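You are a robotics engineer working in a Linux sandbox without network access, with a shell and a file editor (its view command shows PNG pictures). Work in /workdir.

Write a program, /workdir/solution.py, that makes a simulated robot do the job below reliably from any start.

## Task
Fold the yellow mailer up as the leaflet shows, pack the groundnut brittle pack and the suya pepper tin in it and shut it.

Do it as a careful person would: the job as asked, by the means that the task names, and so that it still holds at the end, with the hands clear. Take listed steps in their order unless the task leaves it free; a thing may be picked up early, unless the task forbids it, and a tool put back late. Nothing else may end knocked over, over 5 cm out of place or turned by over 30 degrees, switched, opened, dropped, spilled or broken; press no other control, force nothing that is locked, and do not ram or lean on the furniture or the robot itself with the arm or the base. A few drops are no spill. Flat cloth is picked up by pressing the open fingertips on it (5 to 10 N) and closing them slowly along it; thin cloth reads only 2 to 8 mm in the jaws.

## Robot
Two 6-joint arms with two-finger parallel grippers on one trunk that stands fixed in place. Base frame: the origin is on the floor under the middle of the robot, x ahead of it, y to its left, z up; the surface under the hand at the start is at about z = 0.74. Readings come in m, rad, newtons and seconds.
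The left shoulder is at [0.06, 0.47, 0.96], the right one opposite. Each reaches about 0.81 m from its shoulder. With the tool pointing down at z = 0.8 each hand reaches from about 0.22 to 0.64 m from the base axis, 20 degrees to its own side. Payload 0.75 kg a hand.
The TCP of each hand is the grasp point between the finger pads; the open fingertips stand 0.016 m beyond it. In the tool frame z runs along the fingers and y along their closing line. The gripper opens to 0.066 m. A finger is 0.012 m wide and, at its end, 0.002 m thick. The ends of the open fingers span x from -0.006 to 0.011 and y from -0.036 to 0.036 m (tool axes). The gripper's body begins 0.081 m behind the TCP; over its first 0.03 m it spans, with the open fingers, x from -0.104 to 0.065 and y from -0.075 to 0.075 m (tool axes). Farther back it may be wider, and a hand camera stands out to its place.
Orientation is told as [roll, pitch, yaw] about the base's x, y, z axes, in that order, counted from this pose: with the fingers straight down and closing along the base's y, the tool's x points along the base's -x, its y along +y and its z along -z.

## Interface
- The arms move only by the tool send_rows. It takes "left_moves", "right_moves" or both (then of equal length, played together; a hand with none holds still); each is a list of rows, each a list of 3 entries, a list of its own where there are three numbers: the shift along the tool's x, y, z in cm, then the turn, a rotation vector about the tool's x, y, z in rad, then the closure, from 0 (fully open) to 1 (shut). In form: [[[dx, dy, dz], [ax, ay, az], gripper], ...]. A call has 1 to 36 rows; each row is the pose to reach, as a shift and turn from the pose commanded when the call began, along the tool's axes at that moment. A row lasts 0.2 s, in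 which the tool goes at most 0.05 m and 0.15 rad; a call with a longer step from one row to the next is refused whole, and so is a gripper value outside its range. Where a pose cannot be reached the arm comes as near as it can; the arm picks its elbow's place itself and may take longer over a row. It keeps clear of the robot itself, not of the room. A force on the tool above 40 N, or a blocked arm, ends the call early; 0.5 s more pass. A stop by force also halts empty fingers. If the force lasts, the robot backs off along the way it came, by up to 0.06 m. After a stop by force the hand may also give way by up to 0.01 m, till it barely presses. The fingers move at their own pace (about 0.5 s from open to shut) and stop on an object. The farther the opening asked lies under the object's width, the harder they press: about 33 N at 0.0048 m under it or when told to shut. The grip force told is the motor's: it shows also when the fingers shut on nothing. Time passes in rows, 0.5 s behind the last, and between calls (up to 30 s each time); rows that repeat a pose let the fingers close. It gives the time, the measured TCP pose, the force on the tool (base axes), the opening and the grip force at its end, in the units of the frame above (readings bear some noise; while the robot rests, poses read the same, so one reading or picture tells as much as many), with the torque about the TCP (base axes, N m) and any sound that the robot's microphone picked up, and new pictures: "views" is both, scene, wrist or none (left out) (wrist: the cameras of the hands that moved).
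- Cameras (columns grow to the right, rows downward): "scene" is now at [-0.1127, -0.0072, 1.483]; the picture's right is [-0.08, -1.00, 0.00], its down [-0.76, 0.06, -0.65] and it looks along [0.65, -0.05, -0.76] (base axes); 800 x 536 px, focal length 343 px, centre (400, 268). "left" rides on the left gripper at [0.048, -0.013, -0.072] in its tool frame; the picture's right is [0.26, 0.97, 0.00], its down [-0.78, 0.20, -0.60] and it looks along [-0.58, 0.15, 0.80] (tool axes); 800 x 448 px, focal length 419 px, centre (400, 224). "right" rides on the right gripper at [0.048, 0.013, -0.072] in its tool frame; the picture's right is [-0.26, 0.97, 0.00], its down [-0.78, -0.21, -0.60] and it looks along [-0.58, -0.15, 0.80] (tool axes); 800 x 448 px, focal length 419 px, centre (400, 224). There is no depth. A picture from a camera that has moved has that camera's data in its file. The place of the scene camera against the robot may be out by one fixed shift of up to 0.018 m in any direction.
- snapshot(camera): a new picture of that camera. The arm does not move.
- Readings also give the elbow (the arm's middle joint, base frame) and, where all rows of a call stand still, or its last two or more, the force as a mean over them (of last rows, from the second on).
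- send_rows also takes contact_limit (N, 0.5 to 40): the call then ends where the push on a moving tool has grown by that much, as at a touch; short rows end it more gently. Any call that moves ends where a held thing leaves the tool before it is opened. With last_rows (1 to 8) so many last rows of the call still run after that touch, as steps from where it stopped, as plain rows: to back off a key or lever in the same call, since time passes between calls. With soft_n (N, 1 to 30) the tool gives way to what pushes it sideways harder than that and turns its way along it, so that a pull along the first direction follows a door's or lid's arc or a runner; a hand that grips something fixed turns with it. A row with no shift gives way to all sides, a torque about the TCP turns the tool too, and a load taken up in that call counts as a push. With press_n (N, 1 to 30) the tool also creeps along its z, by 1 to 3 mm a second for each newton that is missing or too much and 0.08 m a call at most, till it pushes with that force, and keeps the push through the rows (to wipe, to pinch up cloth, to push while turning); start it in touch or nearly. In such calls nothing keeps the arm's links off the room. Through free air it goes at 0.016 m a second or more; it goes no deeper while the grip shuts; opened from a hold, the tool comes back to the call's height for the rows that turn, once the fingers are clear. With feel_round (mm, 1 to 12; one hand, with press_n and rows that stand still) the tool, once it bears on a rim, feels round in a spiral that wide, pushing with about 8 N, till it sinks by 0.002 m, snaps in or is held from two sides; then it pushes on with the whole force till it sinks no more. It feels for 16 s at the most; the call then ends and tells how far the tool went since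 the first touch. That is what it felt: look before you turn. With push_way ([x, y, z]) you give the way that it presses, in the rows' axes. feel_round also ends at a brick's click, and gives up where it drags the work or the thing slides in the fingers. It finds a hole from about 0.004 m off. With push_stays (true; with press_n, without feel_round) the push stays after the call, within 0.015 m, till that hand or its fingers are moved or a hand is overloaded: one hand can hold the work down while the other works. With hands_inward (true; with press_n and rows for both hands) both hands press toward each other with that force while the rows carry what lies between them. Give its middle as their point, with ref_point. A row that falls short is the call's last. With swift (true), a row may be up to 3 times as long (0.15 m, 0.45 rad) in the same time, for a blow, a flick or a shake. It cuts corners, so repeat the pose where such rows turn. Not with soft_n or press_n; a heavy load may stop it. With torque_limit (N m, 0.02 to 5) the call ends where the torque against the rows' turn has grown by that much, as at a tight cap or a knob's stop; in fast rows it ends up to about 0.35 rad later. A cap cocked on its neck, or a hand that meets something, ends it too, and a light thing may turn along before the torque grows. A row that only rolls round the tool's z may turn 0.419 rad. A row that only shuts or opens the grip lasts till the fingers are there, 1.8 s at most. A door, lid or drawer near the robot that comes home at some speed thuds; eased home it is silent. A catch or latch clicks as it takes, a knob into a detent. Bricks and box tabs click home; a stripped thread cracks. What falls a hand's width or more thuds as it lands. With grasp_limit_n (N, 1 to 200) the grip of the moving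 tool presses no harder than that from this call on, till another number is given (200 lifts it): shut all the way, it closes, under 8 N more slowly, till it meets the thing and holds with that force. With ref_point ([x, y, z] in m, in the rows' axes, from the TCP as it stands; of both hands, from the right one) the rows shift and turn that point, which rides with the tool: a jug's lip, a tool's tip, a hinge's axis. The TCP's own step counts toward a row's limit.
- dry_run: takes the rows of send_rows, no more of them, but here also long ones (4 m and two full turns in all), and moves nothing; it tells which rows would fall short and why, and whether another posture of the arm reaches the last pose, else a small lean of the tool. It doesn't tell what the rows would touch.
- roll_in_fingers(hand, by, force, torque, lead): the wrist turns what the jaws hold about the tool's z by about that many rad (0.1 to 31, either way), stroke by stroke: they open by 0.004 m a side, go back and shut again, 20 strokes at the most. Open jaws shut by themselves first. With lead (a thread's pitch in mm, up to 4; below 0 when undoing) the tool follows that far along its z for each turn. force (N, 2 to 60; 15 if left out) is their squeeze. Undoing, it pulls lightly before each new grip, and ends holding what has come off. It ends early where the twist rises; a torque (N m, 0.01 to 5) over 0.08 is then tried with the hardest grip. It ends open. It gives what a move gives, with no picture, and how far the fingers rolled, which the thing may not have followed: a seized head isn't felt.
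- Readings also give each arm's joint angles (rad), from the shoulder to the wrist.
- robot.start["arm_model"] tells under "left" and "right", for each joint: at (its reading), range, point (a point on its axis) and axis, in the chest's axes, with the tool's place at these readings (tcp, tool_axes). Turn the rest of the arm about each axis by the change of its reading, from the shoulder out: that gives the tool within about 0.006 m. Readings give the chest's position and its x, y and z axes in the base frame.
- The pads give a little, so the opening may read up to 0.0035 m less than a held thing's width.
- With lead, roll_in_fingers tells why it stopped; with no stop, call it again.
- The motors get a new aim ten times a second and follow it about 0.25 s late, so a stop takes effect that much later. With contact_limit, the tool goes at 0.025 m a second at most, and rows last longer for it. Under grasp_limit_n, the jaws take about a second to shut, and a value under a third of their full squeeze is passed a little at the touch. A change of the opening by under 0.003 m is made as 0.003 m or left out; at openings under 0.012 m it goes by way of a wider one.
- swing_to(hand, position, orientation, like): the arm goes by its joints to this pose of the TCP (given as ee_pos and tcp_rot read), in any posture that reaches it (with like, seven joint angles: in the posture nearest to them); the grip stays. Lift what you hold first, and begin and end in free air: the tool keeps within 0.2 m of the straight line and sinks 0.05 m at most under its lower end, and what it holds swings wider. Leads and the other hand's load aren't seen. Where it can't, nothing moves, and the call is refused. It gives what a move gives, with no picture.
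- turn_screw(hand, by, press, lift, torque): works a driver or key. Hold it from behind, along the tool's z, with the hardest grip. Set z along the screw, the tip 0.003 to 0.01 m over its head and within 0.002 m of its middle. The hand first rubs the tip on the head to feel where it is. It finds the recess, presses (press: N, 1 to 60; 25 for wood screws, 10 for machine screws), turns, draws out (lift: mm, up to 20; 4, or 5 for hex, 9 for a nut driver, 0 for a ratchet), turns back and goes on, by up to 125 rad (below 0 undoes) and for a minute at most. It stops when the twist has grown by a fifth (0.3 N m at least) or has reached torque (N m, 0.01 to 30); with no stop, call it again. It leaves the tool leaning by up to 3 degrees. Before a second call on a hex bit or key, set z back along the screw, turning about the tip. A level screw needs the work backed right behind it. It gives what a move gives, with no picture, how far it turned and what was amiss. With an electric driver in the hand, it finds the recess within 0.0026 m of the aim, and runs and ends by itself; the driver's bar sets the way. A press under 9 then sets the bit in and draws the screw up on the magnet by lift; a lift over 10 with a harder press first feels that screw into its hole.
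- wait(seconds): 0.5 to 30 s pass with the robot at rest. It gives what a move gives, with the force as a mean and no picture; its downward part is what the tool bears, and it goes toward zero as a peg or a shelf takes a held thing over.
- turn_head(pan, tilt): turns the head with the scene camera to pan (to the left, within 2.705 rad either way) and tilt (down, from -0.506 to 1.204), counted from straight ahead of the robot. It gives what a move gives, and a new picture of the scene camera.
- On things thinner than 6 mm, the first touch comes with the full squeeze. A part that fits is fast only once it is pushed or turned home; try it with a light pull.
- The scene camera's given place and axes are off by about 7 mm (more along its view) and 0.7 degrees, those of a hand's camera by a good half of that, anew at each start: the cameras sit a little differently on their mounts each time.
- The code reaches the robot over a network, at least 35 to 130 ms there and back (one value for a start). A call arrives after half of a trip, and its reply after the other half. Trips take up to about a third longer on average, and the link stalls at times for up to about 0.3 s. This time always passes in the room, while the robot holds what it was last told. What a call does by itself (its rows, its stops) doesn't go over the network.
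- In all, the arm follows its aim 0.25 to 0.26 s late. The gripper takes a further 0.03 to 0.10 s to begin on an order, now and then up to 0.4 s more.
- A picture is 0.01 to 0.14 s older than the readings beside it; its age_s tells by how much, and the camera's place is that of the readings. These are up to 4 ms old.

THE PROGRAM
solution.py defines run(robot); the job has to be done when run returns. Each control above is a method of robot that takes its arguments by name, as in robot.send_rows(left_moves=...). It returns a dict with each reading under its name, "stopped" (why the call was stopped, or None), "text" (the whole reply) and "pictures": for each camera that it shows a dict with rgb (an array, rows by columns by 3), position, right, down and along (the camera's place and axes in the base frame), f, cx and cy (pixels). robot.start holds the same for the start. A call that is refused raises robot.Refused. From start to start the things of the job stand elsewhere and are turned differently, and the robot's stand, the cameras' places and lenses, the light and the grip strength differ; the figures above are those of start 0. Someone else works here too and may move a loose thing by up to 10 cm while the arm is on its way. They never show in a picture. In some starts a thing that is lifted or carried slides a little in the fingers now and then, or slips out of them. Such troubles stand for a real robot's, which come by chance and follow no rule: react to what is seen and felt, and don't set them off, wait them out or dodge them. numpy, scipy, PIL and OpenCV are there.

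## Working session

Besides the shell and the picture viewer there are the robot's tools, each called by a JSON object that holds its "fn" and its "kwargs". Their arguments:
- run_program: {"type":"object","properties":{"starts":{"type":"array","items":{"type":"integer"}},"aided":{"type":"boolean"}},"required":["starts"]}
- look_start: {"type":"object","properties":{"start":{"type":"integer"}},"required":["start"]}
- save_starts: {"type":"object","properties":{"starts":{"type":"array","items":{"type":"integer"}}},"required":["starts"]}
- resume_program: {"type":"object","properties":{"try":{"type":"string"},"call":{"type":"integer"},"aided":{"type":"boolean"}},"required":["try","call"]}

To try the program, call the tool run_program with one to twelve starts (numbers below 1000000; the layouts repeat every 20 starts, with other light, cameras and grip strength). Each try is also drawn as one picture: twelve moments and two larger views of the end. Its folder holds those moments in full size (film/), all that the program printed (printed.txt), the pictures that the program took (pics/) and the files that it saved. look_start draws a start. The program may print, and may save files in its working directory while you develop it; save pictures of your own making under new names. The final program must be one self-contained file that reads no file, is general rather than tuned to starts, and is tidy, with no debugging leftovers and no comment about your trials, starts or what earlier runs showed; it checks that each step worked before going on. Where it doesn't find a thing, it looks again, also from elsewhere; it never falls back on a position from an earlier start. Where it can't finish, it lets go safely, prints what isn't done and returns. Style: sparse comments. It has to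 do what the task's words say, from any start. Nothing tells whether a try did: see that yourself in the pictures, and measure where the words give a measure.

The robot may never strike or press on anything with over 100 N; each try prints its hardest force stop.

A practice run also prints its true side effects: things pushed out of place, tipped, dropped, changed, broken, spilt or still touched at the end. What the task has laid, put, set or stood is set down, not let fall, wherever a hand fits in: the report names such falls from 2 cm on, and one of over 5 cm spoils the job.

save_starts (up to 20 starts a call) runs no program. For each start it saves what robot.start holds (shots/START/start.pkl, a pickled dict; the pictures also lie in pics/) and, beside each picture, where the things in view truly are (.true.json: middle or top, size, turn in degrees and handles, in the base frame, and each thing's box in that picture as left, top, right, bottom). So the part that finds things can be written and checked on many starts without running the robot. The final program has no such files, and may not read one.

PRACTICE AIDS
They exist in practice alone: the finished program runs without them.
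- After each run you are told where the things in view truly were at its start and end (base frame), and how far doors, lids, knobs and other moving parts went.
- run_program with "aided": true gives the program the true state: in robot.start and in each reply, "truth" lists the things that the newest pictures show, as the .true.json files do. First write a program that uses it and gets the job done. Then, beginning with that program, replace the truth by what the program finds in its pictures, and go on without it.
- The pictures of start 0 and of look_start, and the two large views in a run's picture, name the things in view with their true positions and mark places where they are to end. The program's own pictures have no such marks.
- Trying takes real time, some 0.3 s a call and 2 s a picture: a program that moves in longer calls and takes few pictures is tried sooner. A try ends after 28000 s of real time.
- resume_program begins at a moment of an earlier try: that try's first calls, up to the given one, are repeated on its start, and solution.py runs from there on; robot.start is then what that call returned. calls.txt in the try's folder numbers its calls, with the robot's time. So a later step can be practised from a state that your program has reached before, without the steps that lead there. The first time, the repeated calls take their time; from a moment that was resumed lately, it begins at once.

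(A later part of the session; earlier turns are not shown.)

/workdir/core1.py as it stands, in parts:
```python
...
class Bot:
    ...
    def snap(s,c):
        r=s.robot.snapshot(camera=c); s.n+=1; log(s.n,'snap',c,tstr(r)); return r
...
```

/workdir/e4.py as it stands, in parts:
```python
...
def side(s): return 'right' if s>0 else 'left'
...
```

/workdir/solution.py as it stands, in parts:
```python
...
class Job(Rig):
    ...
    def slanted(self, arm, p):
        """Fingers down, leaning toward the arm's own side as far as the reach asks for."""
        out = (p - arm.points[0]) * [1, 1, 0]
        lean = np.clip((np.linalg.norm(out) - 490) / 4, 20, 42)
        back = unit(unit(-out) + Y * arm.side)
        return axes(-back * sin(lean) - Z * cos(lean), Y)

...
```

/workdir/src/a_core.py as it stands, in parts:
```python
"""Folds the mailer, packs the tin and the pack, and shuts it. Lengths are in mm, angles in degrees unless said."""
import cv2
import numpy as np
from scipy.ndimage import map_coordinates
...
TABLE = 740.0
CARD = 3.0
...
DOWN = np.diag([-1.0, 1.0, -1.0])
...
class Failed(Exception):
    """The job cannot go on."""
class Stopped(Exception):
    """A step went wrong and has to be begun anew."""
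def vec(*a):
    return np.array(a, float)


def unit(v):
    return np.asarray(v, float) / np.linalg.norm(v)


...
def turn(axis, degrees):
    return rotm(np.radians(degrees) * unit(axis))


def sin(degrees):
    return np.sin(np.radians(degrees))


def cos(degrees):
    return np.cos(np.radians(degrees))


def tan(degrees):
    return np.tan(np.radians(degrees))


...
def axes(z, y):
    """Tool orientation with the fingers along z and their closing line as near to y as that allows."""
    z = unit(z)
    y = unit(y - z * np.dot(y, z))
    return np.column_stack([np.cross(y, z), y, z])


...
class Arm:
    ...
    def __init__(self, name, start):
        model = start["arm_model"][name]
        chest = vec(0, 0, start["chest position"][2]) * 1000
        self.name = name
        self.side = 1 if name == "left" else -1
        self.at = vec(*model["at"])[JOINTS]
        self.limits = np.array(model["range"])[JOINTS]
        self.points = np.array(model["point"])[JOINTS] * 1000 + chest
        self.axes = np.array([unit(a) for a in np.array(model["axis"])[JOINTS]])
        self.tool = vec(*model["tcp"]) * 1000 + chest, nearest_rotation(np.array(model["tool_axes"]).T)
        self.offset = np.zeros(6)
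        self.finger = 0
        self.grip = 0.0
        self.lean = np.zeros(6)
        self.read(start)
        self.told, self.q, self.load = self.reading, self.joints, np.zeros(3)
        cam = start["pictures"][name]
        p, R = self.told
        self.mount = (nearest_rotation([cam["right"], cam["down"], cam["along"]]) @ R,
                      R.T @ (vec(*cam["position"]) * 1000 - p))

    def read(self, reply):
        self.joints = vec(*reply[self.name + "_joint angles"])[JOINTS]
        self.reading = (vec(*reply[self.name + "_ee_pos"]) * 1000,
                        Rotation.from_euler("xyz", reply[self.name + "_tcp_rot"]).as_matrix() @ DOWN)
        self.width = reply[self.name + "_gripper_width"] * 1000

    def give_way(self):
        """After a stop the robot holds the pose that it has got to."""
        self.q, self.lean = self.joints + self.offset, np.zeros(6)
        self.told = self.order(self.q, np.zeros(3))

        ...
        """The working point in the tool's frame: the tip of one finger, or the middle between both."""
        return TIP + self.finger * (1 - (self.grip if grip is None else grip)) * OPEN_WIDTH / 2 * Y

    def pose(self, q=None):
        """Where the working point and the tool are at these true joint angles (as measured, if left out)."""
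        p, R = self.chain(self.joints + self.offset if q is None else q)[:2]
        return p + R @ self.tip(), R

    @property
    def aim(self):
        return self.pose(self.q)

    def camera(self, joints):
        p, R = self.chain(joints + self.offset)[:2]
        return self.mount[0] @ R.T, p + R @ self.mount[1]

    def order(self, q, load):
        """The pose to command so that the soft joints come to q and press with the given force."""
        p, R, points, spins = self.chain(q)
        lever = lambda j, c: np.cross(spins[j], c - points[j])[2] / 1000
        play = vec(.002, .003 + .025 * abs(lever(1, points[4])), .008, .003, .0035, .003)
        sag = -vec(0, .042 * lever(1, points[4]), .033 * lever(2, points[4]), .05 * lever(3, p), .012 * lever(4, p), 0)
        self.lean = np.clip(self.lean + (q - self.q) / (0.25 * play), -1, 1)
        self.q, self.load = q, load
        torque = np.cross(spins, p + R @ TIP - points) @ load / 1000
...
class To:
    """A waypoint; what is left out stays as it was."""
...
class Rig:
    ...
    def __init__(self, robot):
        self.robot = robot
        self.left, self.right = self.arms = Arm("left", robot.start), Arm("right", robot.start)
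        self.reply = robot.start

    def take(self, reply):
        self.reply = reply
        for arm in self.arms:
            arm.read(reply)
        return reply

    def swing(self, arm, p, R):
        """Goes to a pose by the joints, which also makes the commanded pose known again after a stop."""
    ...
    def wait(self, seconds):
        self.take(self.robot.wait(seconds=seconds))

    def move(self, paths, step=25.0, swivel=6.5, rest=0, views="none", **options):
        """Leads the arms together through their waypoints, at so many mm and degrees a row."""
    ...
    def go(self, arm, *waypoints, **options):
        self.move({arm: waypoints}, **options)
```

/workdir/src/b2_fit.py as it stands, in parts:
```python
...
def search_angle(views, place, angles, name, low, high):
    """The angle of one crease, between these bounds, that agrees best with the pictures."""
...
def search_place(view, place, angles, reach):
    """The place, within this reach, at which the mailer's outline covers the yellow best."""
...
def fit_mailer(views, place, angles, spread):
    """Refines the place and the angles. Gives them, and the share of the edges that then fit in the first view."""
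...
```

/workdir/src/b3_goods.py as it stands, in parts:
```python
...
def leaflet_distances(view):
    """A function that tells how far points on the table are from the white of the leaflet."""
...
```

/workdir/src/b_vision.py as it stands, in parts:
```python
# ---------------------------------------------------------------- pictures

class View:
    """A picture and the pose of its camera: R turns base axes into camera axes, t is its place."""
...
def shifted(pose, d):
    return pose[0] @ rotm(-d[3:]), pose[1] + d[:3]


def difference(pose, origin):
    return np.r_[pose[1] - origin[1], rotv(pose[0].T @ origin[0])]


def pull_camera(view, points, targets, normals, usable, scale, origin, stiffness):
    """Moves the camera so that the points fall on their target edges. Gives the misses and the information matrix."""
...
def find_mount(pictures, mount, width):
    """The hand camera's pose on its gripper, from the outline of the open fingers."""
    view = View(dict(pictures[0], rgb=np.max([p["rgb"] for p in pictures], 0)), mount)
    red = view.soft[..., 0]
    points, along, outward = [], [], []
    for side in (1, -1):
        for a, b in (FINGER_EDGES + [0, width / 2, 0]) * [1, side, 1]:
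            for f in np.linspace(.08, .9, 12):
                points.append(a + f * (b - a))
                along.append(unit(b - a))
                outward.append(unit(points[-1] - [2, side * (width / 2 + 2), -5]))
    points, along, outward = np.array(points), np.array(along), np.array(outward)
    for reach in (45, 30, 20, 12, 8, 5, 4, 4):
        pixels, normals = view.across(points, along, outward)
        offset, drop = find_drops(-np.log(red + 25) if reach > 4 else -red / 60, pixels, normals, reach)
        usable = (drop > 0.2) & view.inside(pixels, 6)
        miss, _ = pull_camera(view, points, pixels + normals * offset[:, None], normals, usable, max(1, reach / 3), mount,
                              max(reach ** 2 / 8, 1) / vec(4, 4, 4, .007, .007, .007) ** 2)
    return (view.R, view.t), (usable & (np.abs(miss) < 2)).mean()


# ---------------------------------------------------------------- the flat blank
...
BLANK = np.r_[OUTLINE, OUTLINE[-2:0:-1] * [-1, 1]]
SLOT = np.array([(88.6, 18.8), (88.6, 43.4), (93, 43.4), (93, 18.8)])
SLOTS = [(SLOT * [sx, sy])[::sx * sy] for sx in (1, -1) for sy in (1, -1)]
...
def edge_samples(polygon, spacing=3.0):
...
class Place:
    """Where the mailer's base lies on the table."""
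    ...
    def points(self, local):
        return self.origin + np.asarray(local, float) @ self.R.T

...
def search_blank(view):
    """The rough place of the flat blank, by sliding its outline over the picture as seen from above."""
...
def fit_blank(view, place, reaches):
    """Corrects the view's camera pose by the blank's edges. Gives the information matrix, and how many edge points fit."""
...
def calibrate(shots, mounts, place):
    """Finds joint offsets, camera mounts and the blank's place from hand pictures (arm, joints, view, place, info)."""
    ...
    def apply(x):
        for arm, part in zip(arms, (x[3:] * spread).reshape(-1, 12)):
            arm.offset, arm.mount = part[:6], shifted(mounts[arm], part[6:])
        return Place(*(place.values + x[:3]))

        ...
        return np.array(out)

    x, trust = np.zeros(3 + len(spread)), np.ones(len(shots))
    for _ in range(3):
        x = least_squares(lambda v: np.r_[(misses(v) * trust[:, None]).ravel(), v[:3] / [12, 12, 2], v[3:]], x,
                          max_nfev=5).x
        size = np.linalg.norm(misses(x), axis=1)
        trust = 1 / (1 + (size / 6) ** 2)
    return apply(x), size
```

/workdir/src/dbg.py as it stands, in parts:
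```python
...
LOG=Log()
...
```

```bash
cd /workdir && cat > src/c_task.py <<'EOF'


# ---------------------------------------------------------------- finding things and keeping track of them

SURVEY = ((-20, 200, 860, -60, 0, 0), (60, 170, 840, -110, 20, 10), (-30, 150, 830, -20, 20, -10), (110, 150, 850, -150, 15, 15),
          (0, 130, 820, -80, 40, 0), (-50, 140, 850, 15, 5, 0), (20, 120, 810, -125, 30, -10))


class Watcher(Rig):
    """Knows where the mailer lies and how far each crease is folded."""

    def __init__(self, robot):
        super().__init__(robot)
        self.head = np.zeros(6)
        self.box = None
        self.angles = dict.fromkeys(NAMES[1:], 0.0)
        self.unsure = {}

    def frame(self, arm):
        """Makers of points, directions and tool orientations in the mailer's axes, with x toward the arm's own side."""
        def way(*v):
            return self.box.R @ (np.hstack(v) * [-arm.side, 1, 1])

        def at(*p):
            return self.box.origin + way(*p)

        def hand(outward, lidward, camera):
            z = -way(tan(outward), tan(lidward), 1)
            return axes(z, np.cross(z, way(cos(camera), sin(camera), 0)))

        return at, way, hand

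    def rest(self, *arms, views="none"):
        for arm in arms or self.arms:
            arm.finger = 0
        self.move({arm: [To(*arm.rest_pose, arm.grip * arm.holds, 0 * Z)] for arm in arms or self.arms}, step=45, swivel=8.5, views=views)

    def withdraw(self):
        """Lets go of the card and takes both hands away, from wherever they are."""
        for arm in sorted(self.arms, key=lambda a: -a.aim[0][2]):
            p, R = arm.aim
            back = p - R[:, 2] * np.clip(930 - p[2], 0, 50)
            for path in ([To(grip=arm.grip if arm.holds else min(arm.grip, 0.6), load=0 * Z)],
                         [To(back), To(vec(*back[:2], max(back[2], 890)))]):
                with suppress(Stopped):
                    self.go(arm, *path, step=15, rest=2)
            self.swing(arm, *arm.rest_pose)

    def scene(self):
        """The scene camera's view: the picture of the last move if that is still unused, or a new one."""
        picture = self.pictures.pop("scene", None) or self.robot.snapshot(camera="scene")["pictures"]["scene"]
        view = View(picture)
        view.R, view.t = shifted((view.R, view.t), self.head)
        return view

    def hand_view(self, arm):
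        picture = self.pictures.pop(arm.name, None) or self.robot.snapshot(camera=arm.name)["pictures"][arm.name]
        return View(picture, arm.camera(arm.joints), 3)

    def expect(self, name, low, high=None):
        """Notes where a crease will be: at one angle, or somewhere between two, for the next look to tell."""
        self.unsure.pop(name, None)
        if high is None:
            self.angles[name] = low
        else:
            self.unsure[name] = low, high
            self.angles[name] = np.clip(self.angles[name], low, high)

    def look(self):
        """Finds the mailer anew, and the angles that are in doubt. Gives how far it has moved."""
        views = [self.scene()] + [self.hand_view(arm) for arm in self.arms if arm.name in self.pictures]
        best = (0, None, None)
        for reach, enough in ((0, 0.8), (35, 0.6), (130, 0.5)):
            place, angles = self.box, dict(self.angles)
            for again in range(1 + bool(self.unsure)):
                if reach and not again:
                    place = search_place(views[0], place, angles, reach)
                for name, bounds in self.unsure.items():
                    angles[name] = search_angle(views, place, angles, name, *bounds)
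                place, fitted, quality = fit_mailer(views, place, angles, dict.fromkeys(self.unsure, 8))
                angles.update({name: fitted[name] for name in self.unsure})
            best = max(best, (quality, place, angles), key=lambda found: found[0])
            if best[0] > enough:
                moved = np.linalg.norm(best[1].points(BASE) - self.box.points(BASE), axis=1).max()
                LOG.looked(self, best, reach, views)  #DBG
                _, self.box, self.angles = best
                self.unsure = {}
                return moved
        LOG.looked(self, best, -1, views)  #DBG
        raise Stopped("the mailer is not to be made out")

    def confirm(self):
        """Looks once more just before a touch, as the mailer may have been moved meanwhile."""
        if self.look() > 15:
            raise Stopped("the mailer has been moved")

    def look_again(self):
        """Looks with the hands out of the way, and if that fails, with their cameras too."""
        for pose in (None, SURVEY[0], SURVEY[3]):
            with suppress(Stopped):
                if pose:
                    self.move({arm: [To(*self.viewpoint(arm, self.box, pose, 110))] for arm in self.arms}, step=40, views="both")
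                else:
                    self.rest(views="none")
                return self.look()
        raise Failed("the mailer is not to be made out")

    def until(self, done, step, *args, tries=4):
        """Does a step, and does it over till the pictures show that it has worked."""
        for _ in range(tries):
            if done():
                return
            try:
                step(*args)
                self.rest()
            except Stopped as reason:
                LOG("STOPPED", reason)  #DBG
                self.withdraw()
                self.trouble = reason
            self.look_again()
        if not done():
            raise Failed("it did not work in %d tries" % tries)

    def viewpoint(self, arm, place, pose, higher=0):
        x, y, z, yaw, inward, forward = pose
        middle = place.at(0, 40, 0)
        return (vec(0.5 * (middle[0] + 350) + x, 0.5 * middle[1] + arm.side * y, z + higher),
                turn(X, -arm.side * inward) @ turn(Y, -forward) @ turn(Z, arm.side * yaw) @ DOWN)

    def find_blank(self):
        for pan, tilt in ((0.0, 0.95), (0.3, 0.85), (-0.3, 0.85)):
            self.take(self.robot.turn_head(pan=pan, tilt=tilt))
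            overview = self.scene()
            score, place = search_blank(overview)
            LOG("blank", score, place.values)  #DBG
            if score > 0.6:
                return overview, place
        raise Failed("no flat blank is to be seen")

    def survey(self):
        """Finds the blank, and by it how the arms and the cameras truly stand."""
        for arm in self.arms:
            self.swing(arm, *arm.rest_pose)
        overview, place = self.find_blank()
        for _ in range(3):
            taken = {arm: [] for arm in self.arms}
            for pose in SURVEY:
                self.move({arm: [To(*self.viewpoint(arm, place, pose))] for arm in self.arms}, step=35, swivel=8, rest=1, views="wrist")
                for arm in self.arms:
                    taken[arm].append((arm.joints, self.pictures.pop(arm.name)))
            self.rest()
            before, (overview, place) = place, self.find_blank()
            if np.abs(place.values - before.values).max() < 7:
                self.box = calibrate_arms(taken, place)
                reported = overview.R, overview.t
                fit_blank(overview, self.box, (16, 12, 8, 5, 3, 2))
                self.head = difference((overview.R, overview.t), reported)
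                LOG.surveyed(self)  #DBG
                return
        raise Failed("the blank does not lie still")
EOF
python3 - <<'EOF'
import re
p='/workdir/src/b_vision.py'; s=open(p).read()
s=s.rstrip('\n')+'''


def calibrate_arms(taken, guess):
    """Calibrates the arms by their (joints, picture) pairs of the flat blank. Gives the blank's exact place."""
    mounts, place = {}, guess
    for arm, pairs in taken.items():
        arm.mount = mounts[arm] = find_mount([picture for _, picture in pairs], arm.mount, arm.width)
    for reaches in ((60, 45, 35, 25, 18, 12, 8, 5, 4, 3), (18, 12, 8, 5, 4, 3)):
        shots = []
        for arm, pairs in taken.items():
            for joints, picture in pairs:
                view = View(picture, arm.camera(joints))
                info, count = fit_blank(view, place, reaches)
                if count > 60:
                    shots.append((arm, joints, view, place, info))
        if any(sum(shot[0] is arm for shot in shots) < 2 for arm in taken):
            raise Failed("the hand cameras do not make out the blank")
        place = calibrate(shots, mounts, guess)
    for arm in taken:
        arm.q = arm.q + arm.offset
    return place
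'''
s=s.replace("    return apply(x), size\n","    LOG('cal', size, x[3:])  #DBG\n    return apply(x)\n")
s=s.replace("""        miss, _ = pull_camera(view, points, pixels + normals * offset[:, None], normals, usable, max(1, reach / 3), mount,
                              max(reach ** 2 / 8, 1) / vec(4, 4, 4, .007, .007, .007) ** 2)
    return (view.R, view.t), (usable & (np.abs(miss) < 2)).mean()
""","""        pull_camera(view, points, pixels + normals * offset[:, None], normals, usable, max(1, reach / 3), mount,
                    max(reach ** 2 / 8, 1) / vec(4, 4, 4, .007, .007, .007) ** 2)
    LOG('mount', view.t, usable.mean())  #DBG
    return view.R, view.t
""")
s=s.replace("SLOT = np.array(","BASE = np.array([(98, 59, 0), (98, -59, 0), (-98, -59, 0), (-98, 59, 0)])\nSLOT = np.array(",1)
s=s.replace("# ---------------------------------------------------------------- pictures","\n\n# ---------------------------------------------------------------- pictures",1)
open(p,'w').write(s)
p='/workdir/src/a_core.py'; s=open(p).read()
s=s.replace('import cv2\n','from contextlib import suppress\n\nimport cv2\n',1)
s=s.replace("""        self.finger = 0
        self.grip = 0.0
""","""        self.rest_pose = vec(330, 330 * self.side, 930), turn(Z, -45 * self.side) @ DOWN
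        self.finger = 0
        self.grip = 0.0
""")
s=s.replace("""    def give_way(self):""","""    @property
    def holds(self):
        return self.grip > 0.99 and self.width > 30

    def choose_finger(self, R, direction):
        \"\"\"Works from now on with the finger that lies this way when the tool stands as R.\"\"\"
        self.finger = np.sign(direction @ R[:, 1])

    def give_way(self):""")
s=s.replace("""        self.reply = robot.start

    def take(self, reply):
        self.reply = reply
        for arm in self.arms:
            arm.read(reply)
        return reply
""","""        self.reply, self.pictures, self.clicks = robot.start, {}, 0

    def take(self, reply):
        self.reply, self.pictures = reply, dict(reply.get("pictures") or {})
        self.clicks += str(reply.get("heard")).count("click")
        for arm in self.arms:
            arm.read(reply)
""")
open(p,'w').write(s.rstrip('\n')+'\n')
EOF
cat > src/d_fold.py <<'EOF'


# ---------------------------------------------------------------- folding the tray

WORKING_PLACE = vec(350, 0, -90)


class Hinge:
    """A crease that lies on the table: a point of it, and the way that its panel lies from it when flat."""

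    def __init__(self, point, out):
        self.point, self.out = vec(*point, CARD / 2), out

    def radial(self, angle):
        return self.out * cos(angle) + Z * sin(angle)

    def normal(self, angle):
        return self.radial(angle + 90)

    def at(self, angle, radius, behind=CARD / 2):
        return self.point + radius * self.radial(angle) - behind * self.normal(angle)


class Folder(Watcher):
    """The steps from the flat blank to the open tray."""

    def choose_place(self):
        """The best place to work at that keeps the blank clear of the leaflet."""
        distances = leaflet_distances(self.scene())
        rim = edge_samples(BLANK, 8.0)[0]
        rim = np.c_[rim, np.zeros(len(rim))]

        def cost(place):
            return np.sum(((place.values - WORKING_PLACE) / [12, 30, 7]) ** 2) + max(0, 15 - distances(place.points(rim)).min())

        return min((Place(*(WORKING_PLACE + [x, y, yaw])) for x in (-8, 0, 8) for y in range(-70, 31, 10) for yaw in range(-12, 7, 3)), key=cost)

    def lies_at(self, goal):
        return (np.abs(self.box.values - goal.values) < [7, 12, 3]).all()

    def slide(self, goal):
        """Both hands press on the flat blank and slide it toward the goal."""
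        start = self.box
        change = (goal.values - start.values) * [1.12, 1.12, 1.2]
        change /= max(1, abs(change[2]) / 40, np.linalg.norm(change[:2]) / 190)
        places = [Place(*(start.values + f * change)) for f in np.linspace(0, 1, 7)]
        tracks = {}
        for arm in self.arms:
            def cost(track):
                reach = np.linalg.norm((track - arm.points[0])[:, :2], axis=1).max()
                return max(reach, 480) + 4 * max(0, 275 - track[:, 0].min())

            spots = ((131, 0), (122, 90), (122, -90), (112, 185))
            track = min((np.array([place.at(-arm.side * x, y, 4.5) for place in places]) for x, y in spots), key=cost)
            tracks[arm] = [(p, arm.slanted(p)) for p in track]
        self.move({arm: [To(track[0][0] + 60 * Z, track[0][1], 1.0), To(track[0][0] + 8 * Z)] for arm, track in tracks.items()},
                  step=40, swivel=8, views="scene")
        self.confirm()
        self.move({arm: [To(track[0][0]), To(load=-10 * Z)] for arm, track in tracks.items()}, step=6)
        paths = {}
        for arm, track in tracks.items():
            pull = 3 * unit(track[-1][0] - track[0][0] + 1e-3) * min(1, np.linalg.norm(track[-1][0] - track[0][0]) / 15)
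            paths[arm] = [To(load=pull - 10 * Z)] + [To(*pose) for pose in track[1:]]
        self.move(paths, step=10, rest=2)
        self.move({arm: [To(load=0 * Z), To(arm.aim[0] + 30 * Z)] for arm in self.arms}, step=20)

    def place_blank(self):
        goal = self.choose_place()
        LOG("goal", goal.values)  #DBG
        self.until(lambda: self.lies_at(goal), self.slide, goal, tries=8)

    def pin(self, arm, x, y, force, lean, via=(30, 0, 125)):
        """Holds the mailer down on the table with the shut fingertips."""
        at, way, hand = self.frame(arm)
        arm.finger = 0
        self.go(arm, To(at(x, y, 12) + way(via), hand(*lean), 1.0), step=40, swivel=8, views="both")
        self.confirm()
        self.go(arm, To(at(x, y, 12)), step=35)
        self.go(arm, To(at(x, y, 4.5)), To(load=-force * Z), step=6)

    def unpin(self, arm):
        p, R = arm.aim
        self.go(arm, To(load=0 * Z), To(p + 15 * Z), To(p - 130 * R[:, 2]), step=30)

    def catch_edge(self, arm, x, y):
        """Sets the outer finger against a flat panel's edge, so that a quick lift takes the edge along by friction."""
        at, way, hand = self.frame(arm)
        arm.choose_finger(hand(10, 0, -90), way(X))
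        over = [To(at(x + 7, y, 120), hand(10, 0, -90), 0.0, 0 * Z)] if arm.aim[0][2] > TABLE + 60 else []
        self.go(arm, *over, To(at(x + 7, y, 8), hand(10, 0, -90)), step=35, swivel=8)
        self.go(arm, To(at(x + 7, y, 0)), To(load=-3 * Z), To(at(x, y, 0)), To(load=way(-6, 0, -3)), step=4, rest=1)

    def pry_front_ear(self, arm):
        at, way, _ = self.frame(arm)
        hinge, name = Hinge((95, -86), X), arm.name + " front ear"
        for _ in range(4):
            self.catch_edge(arm, 148.8, -86)
            self.go(arm, *[To(at(hinge.at(a, 53.8)), load=-6 * way(hinge.radial(a))) for a in (20, 40)], step=48)
            self.go(arm, To(load=0 * Z), To(at(hinge.at(40, 64))), To(at(159, -86, 35)), step=15, views="both")
            self.expect(name, -3, 36)
            self.look()
            if self.angles[name] > 9:
                return
        raise Stopped("the ear does not come up")

    def raise_front_wall(self, arm, other):
        """The wall's crease is too stiff to be pried, so a finger goes in under its ear and lifts it from below."""
        at, way, _ = self.frame(arm)
        self.pin(other, -10, -35, 20, (33, 17, 105))
        if self.angles[arm.name + " front ear"] < 9:
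            self.pry_front_ear(arm)
        hinge, back = Hinge((0, -59), -Y), way(sin(58) * cos(16), sin(58) * sin(16), cos(58))
        tool = lambda a: axes(-back, -arm.side * way(hinge.normal(a)))
        under = lambda a, x: at(hinge.at(a, 50) + x * X)
        push = lambda a, up, inward: way(up * hinge.normal(a) - inward * X)
        arm.finger = arm.side
        self.go(arm, To(at(162, -90, 35), tool(0), 0.0), To(at(160, -90, 6)))
        self.go(arm, To(at(140, -97, 5)), To(at(104, -108, 5)), step=10)
        self.expect("front wall", 0, 70)
        self.expect(arm.name + " front ear", -3, 60)
        self.go(arm, To(at(96, -109, 4.5), load=push(0, 4, 5)), To(at(88, -109, 7), load=push(0, 7, 8)),
                To(under(15, 84), tool(15), load=push(15, 7, 4)), step=5, rest=1)
        steps = (30, 45, 60, 75, 90)
        self.move({arm: [To(under(a, 82), tool(a), load=push(a, 4, 2)) for a in steps],
                   other: [To(load=way(0, -3 * sin(a), -20)) for a in steps]}, step=9, rest=1)
        self.go(arm, To(under(70, 82), tool(70), load=0 * Z), To(under(50, 82), tool(50)), To(under(33, 86), tool(40)),
                To(under(28, 100) + 30 * back), To(under(28, 175) + 10 * Z), To(under(28, 175) + 60 * Z), step=18)
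        self.unpin(other)

    def crease_front_wall(self, arm, other):
        """Folds the wall far over and holds it there, so that it springs back no farther than upright."""
        at, way, hand = self.frame(arm)
        hinge = Hinge((24, -59), -Y)
        self.pin(other, -15, 74, 15, (28, 16, 105))
        self.go(arm, To(at(24, -122, 120), hand(12, -2, -90), 1.0), To(at(24, -122, 32)), step=30, swivel=8)
        self.expect("front wall", 30, 112)
        for ear in ("left front ear", "right front ear"):
            self.expect(ear, -25, 20)
        course = ((85, 46, 8, 4), (105, 50, 5, 6), (125, 52, 4, 6), (145, 52, 3, 6), (160, 52, 2, 6), (172, 52, 1.5, 6))
        self.move({arm: [To(at(hinge.at(a, r, behind)), hand(15, -15, -90) if a > 90 else None, load=force * way(hinge.normal(a)))
                         for a, r, behind, force in course],
                   other: [To(load=way(0, -4 * sin(a), -15)) for a, *_ in course]}, step=6, rest=2)
        self.wait(20)
        LOG.snap(self)  #DBG
        self.go(arm, To(at(hinge.at(150, 54)), load=0 * Z), *[To(at(hinge.at(a, 54, 6))) for a in (130, 110, 90, 70)],
                To(at(hinge.at(70, 104))), step=18)
        self.unpin(other)

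    def front_wall(self):
        self.until(lambda: self.angles["front wall"] > 25, self.raise_front_wall, self.right, self.left)
        self.until(lambda: self.angles["front wall"] > 81, self.crease_front_wall, self.right, self.left)

    def clamp_front_wall(self, arm):
        """Straddles the front wall, presses its foot on the table and grips it upright."""
        at, way, hand = self.frame(arm)
        R = hand(20, -2, 180)
        top = lambda: at(35, -59 - 45 * cos(self.angles["front wall"]), 45)
        self.go(arm, To(top() - 70 * R[:, 2] + 20 * Z, R, 0.45), step=40, swivel=8, views="both")
        self.confirm()
        self.go(arm, To(top() - 15 * R[:, 2]), step=35)
        self.go(arm, To(at(42, -60, 25)), To(at(35, -59.5, 10), grip=0.86), step=12, rest=2)
        self.go(arm, To(at(35, -59.5, 4.5)), To(load=-18 * Z), To(grip=1.0), step=6, rest=2)

    def crease_front_ear(self, arm, seconds):
        """One finger leads the ear round, and both then press it flat against the wall."""
        at, way, hand = self.frame(arm)
        arm.choose_finger(hand(20, 0, 180), way(Y))
        self.go(arm, To(at(160, -88, 110), hand(20, 0, 180), 0.21), To(at(132, -88, 25)), step=35, swivel=8)
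        self.go(arm, To(at(130, -62, 25)), To(at(120, -35, 25)), To(at(98, -18, 25), load=way(-X)), To(at(72, -24, 25)),
                To(at(62, -36, 25), load=-1.5 * way(Y)), step=12, rest=1)
        self.go(arm, To(at(62, -53, 25), grip=0.85, load=0 * Z), step=12, rest=4)
        self.wait(seconds)
        self.go(arm, To(at(62, -36, 25), grip=0.21), To(at(75, -22, 25)), To(at(100, -18, 25)), To(at(118, -22, 25)),
                To(at(150, -22, 110)), step=18)

    def crease_back_ear(self, arm, seconds):
        """Pries the ear up and folds it flat onto the back wall, which still lies on the table."""
        at, way, hand = self.frame(arm)
        hinge = Hinge((95, 86), X)
        self.catch_edge(arm, 148.8, 86)
        self.go(arm, *[To(at(hinge.at(a, 53.8)), load=-6 * way(hinge.radial(a))) for a in (20, 40)],
                To(at(hinge.at(58, 45)), hand(16, 0, -90), load=-3 * way(X)),
                To(at(hinge.at(80, 39)), hand(22, 0, -90), load=1.5 * way(hinge.normal(80))), step=48, swivel=8.5)
        self.go(arm, *[To(at(hinge.at(a, 36)), load=2 * way(hinge.normal(a))) for a in (105, 130, 150, 168)], step=12, rest=3)
        self.wait(seconds)
        self.go(arm, *[To(at(hinge.at(a, 37)), load=0 * Z) for a in (150, 125, 100, 75)],
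                To(at(hinge.at(72, 40) + [20, 0, 100])), step=18)

    def crease_ears(self, arm, other):
        self.clamp_front_wall(other)
        self.expect("front wall", 70, 105)
        for name, crease in ((arm.name + " front ear", self.crease_front_ear), (arm.name + " back ear", self.crease_back_ear)):
            before = self.angles[name]
            if before < 82:
                self.expect(name, -15, 120)
                crease(arm, 15 * (before > 60))
        p, R = other.aim
        self.go(other, To(grip=0.6), step=8, rest=2)
        self.go(other, To(load=0 * Z), To(p + 6 * Z), To(p - 130 * R[:, 2]), step=25)

    def ears(self):
        for arm, other in ((self.right, self.left), (self.left, self.right)):
            self.until(lambda: min(self.angles[arm.name + end] for end in (" front ear", " back ear")) >= 82,
                       self.crease_ears, arm, other, tries=5)

    def raise_back_wall(self, arm):
        """Takes the wall up by its ear, in several grasps, and stays there pressing the mailer on the table."""
        at, way, hand = self.frame(arm)
        spot = lambda a: at(Hinge((95, 59), Y).at(a, 33, -36))
        for grasp in range(6):
            start = self.angles["back wall"]
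            last = start >= 32 or grasp == 5
            end, lean = (94, min(61 - start, 18)) if last else (start + 56, 14)
            tool = lambda a: hand(0, lean + start - a, 90)
            self.go(arm, To(spot(start) + 60 * Z, tool(start), 0.6, 0 * Z), To(spot(start)), step=30, swivel=8)
            self.go(arm, To(grip=1.0), rest=3)
            self.expect("back wall", 0, 100)
            if not 0.8 < arm.width < 6:
                raise Stopped("the ear is not in the fingers")
            self.go(arm, *[To(spot(a), tool(a), load=3 * unit(spot(a + 1) - spot(a)) - 3 * Z) for a in np.linspace(start, end, 5)[1:]],
                    step=8, swivel=4, rest=1)
            if last:
                return self.go(arm, To(load=-18 * Z), step=8, rest=1)
            self.wait(15 * (grasp > 2))
            sprung = 0.53 * end - 8
            self.go(arm, *[To(spot(a), tool(a), load=0 * Z) for a in np.linspace(end, sprung + 3, 3)[1:]], step=12)
            self.go(arm, To(grip=0.6), rest=2)
            self.go(arm, To(spot(sprung) + 60 * Z), views="scene")
            self.expect("back wall", sprung)
            self.expect("back wall", sprung - 25, sprung + 20)
            self.look()

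    def nod(self, arm, degrees, force):
        """Turns the hand that holds the back wall about that wall's crease."""
        (p, R), pivot, Q = arm.aim, self.box.at(0, 59, CARD / 2), turn(self.box.R @ X, degrees)
        self.go(arm, To(pivot + Q @ (p - pivot), Q @ R, load=-force * Z), step=10, rest=1)

    def bend_lid_back(self, arm):
        """Upright, the lid and its wings would stand in the way of the side walls."""
        at, way, hand = self.frame(arm)
        spot = lambda a, before=1.5: at(30, 57 + 158 * sin(a) - before * cos(a), 66 + 158 * cos(a) + before * sin(a))
        self.go(arm, To(spot(0, 40) + 60 * way(X), hand(15, -42, 90), 1.0, 0 * Z), To(spot(0, 25)), step=35, swivel=8)
        self.go(arm, *[To(spot(a), load=2.5 * unit(spot(a + 1) - spot(a))) for a in np.linspace(0, 32, 4)], step=14, rest=2)
        self.go(arm, To(spot(10), load=0 * Z), To(spot(0, 35)), To(spot(0, 40) + 120 * way(X)), step=30)
        self.expect("lid", -14)

    def raise_side(self, arm):
        """Pries the side flap up and stands it against the ears, which leaves it half open."""
        at, way, hand = self.frame(arm)
        name = arm.name + " outer wall"
        for _ in range(4):
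            if self.angles[name] > 22:
                return
            self.catch_edge(arm, 232.5, 0)
            self.go(arm, To(at(230.7, 0, 23), load=way(-6, 0, -1)), To(at(225, 0, 46), load=way(-5.6, 0, -2)),
                    To(at(203, 0, 56), hand(17, 0, -90), load=way(-4, 0, -1)),
                    To(at(180, 0, 72), hand(28, 0, -90), load=way(-2, 0, 0)), step=48, swivel=8.5)
            self.go(arm, To(at(148, 0, 100), hand(45, 0, -90)), To(at(108, 0, 112)), To(at(85, 0, 113), load=-3 * way(X)), step=15, rest=1)
            self.go(arm, To(at(108, 0, 112), load=0 * Z), To(at(148, 0, 100)), To(at(185, 0, 85)), To(at(250, 0, 80)), views="scene")
            self.expect(name, 0, 70)
            self.look()
        raise Stopped("the side flap does not come up")

    def roll_side(self, arm, holder=None):
        """The inner finger rolls the flap over the ears and down, and the jaws then pinch its tabs into the slots."""
        at, way, hand = self.frame(arm)
        spot, push = lambda x, z: at(x, -5, z), lambda x, z: way(x, 0, z)
        arm.choose_finger(hand(45, 0, -90), -way(X))
        self.go(arm, To(spot(250, 110), hand(45, 0, -90), 0.09), To(spot(228, 70)), step=30, swivel=8)
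        for name, low, high in ((" outer wall", 20, 95), (" wall top", 0, 100), (" inner wall", 0, 115)):
            self.expect(arm.name + name, high - 10)
            self.expect(arm.name + name, low, high)
        self.go(arm, To(spot(178, 60)), To(spot(150, 72)), To(spot(125, 82)), To(spot(100, 85), load=push(-3, 0)), step=15, rest=1)
        self.go(arm, To(spot(88, 85), load=push(-7, -2)), To(spot(82, 80), load=push(-7, -6)), step=10, rest=1)
        self.go(arm, To(spot(83, 72), load=push(-3, -14)), step=8)
        if holder:
            self.nod(holder, -4.5, 5)
        self.go(arm, To(spot(82, 61), load=push(0, -15)), step=8, rest=2)
        self.wait(20)
        LOG.snap(self)  #DBG
        self.go(arm, To(spot(72, 57), hand(30, -15, -90), load=push(-3, -8)), To(spot(60, 49), hand(12, -26, -90), load=push(-1, -5)),
                To(spot(59, 36), hand(3, -28, -90), 0.2, push(0, -2)), To(spot(66, 24), hand(0, -28, -90), 0.4, push(0, -1)),
                To(spot(76, 12), grip=0.55, load=0 * Z), step=9, rest=2)
        arm.finger = 0
        self.go(arm, To(spot(93, 12), grip=1.0), step=30, rest=5)
        self.go(arm, To(grip=0.4), step=12, rest=2)
        self.go(arm, To(at(90, -30, 100)))

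    def press_ridge(self, arm):
        at, _, hand = self.frame(arm)
        arm.finger = 0
        self.go(arm, To(at(92, -3, 115), hand(6, -15, -10), 0.7, 0 * Z), To(at(92, -3, 76)), swivel=8)
        self.go(arm, To(at(92, -3, 69)), To(at(92, -3, 67), load=-22 * Z), step=7, rest=2)

    def first_side(self, arm, other):
        self.pin(arm, 38, 24, 20, (20, -24, 90), via=(40, -50, 125))
        self.raise_back_wall(other)
        self.unpin(arm)
        if self.angles["lid"] > -8:
            self.rest(arm)
            self.bend_lid_back(arm)
        self.rest(arm, views="scene")
        self.expect("back wall", 92)
        self.expect("back wall", 80, 102)
        self.expect("lid", -30, 6)
        self.look()
        self.expect("back wall", 30, 100)
        self.raise_side(arm)
        self.roll_side(arm, other)
        self.press_ridge(arm)
        self.go(other, To(load=0 * Z), To(grip=0.6), step=12, rest=2)
        self.go(other, To(other.aim[0] - 110 * other.aim[1][:, 2]), step=30)
        self.go(arm, To(load=0 * Z), To(arm.aim[0] + 58 * Z))
        self.expect("back wall", 30, 100)

    def second_side(self, arm, other):
        self.pin(other, 43, 0, 16, (9, -9, 180), via=(15, -20, 125))
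        self.raise_side(arm)
        self.roll_side(arm)
        self.press_ridge(arm)
        self.go(arm, To(load=0 * Z), To(arm.aim[0] + 58 * Z))
        self.rest(arm)
        self.unpin(other)

    def is_rolled(self, arm):
        return self.angles[arm.name + " outer wall"] > 80 and self.angles[arm.name + " wall top"] + self.angles[arm.name + " inner wall"] > 168

    def right_side(self):
        self.until(lambda: self.is_rolled(self.right), self.first_side, self.right, self.left, tries=3)

    def left_side(self):
        self.until(lambda: self.is_rolled(self.left), self.second_side, self.left, self.right, tries=3)
EOF
```

```text
(no output)
```

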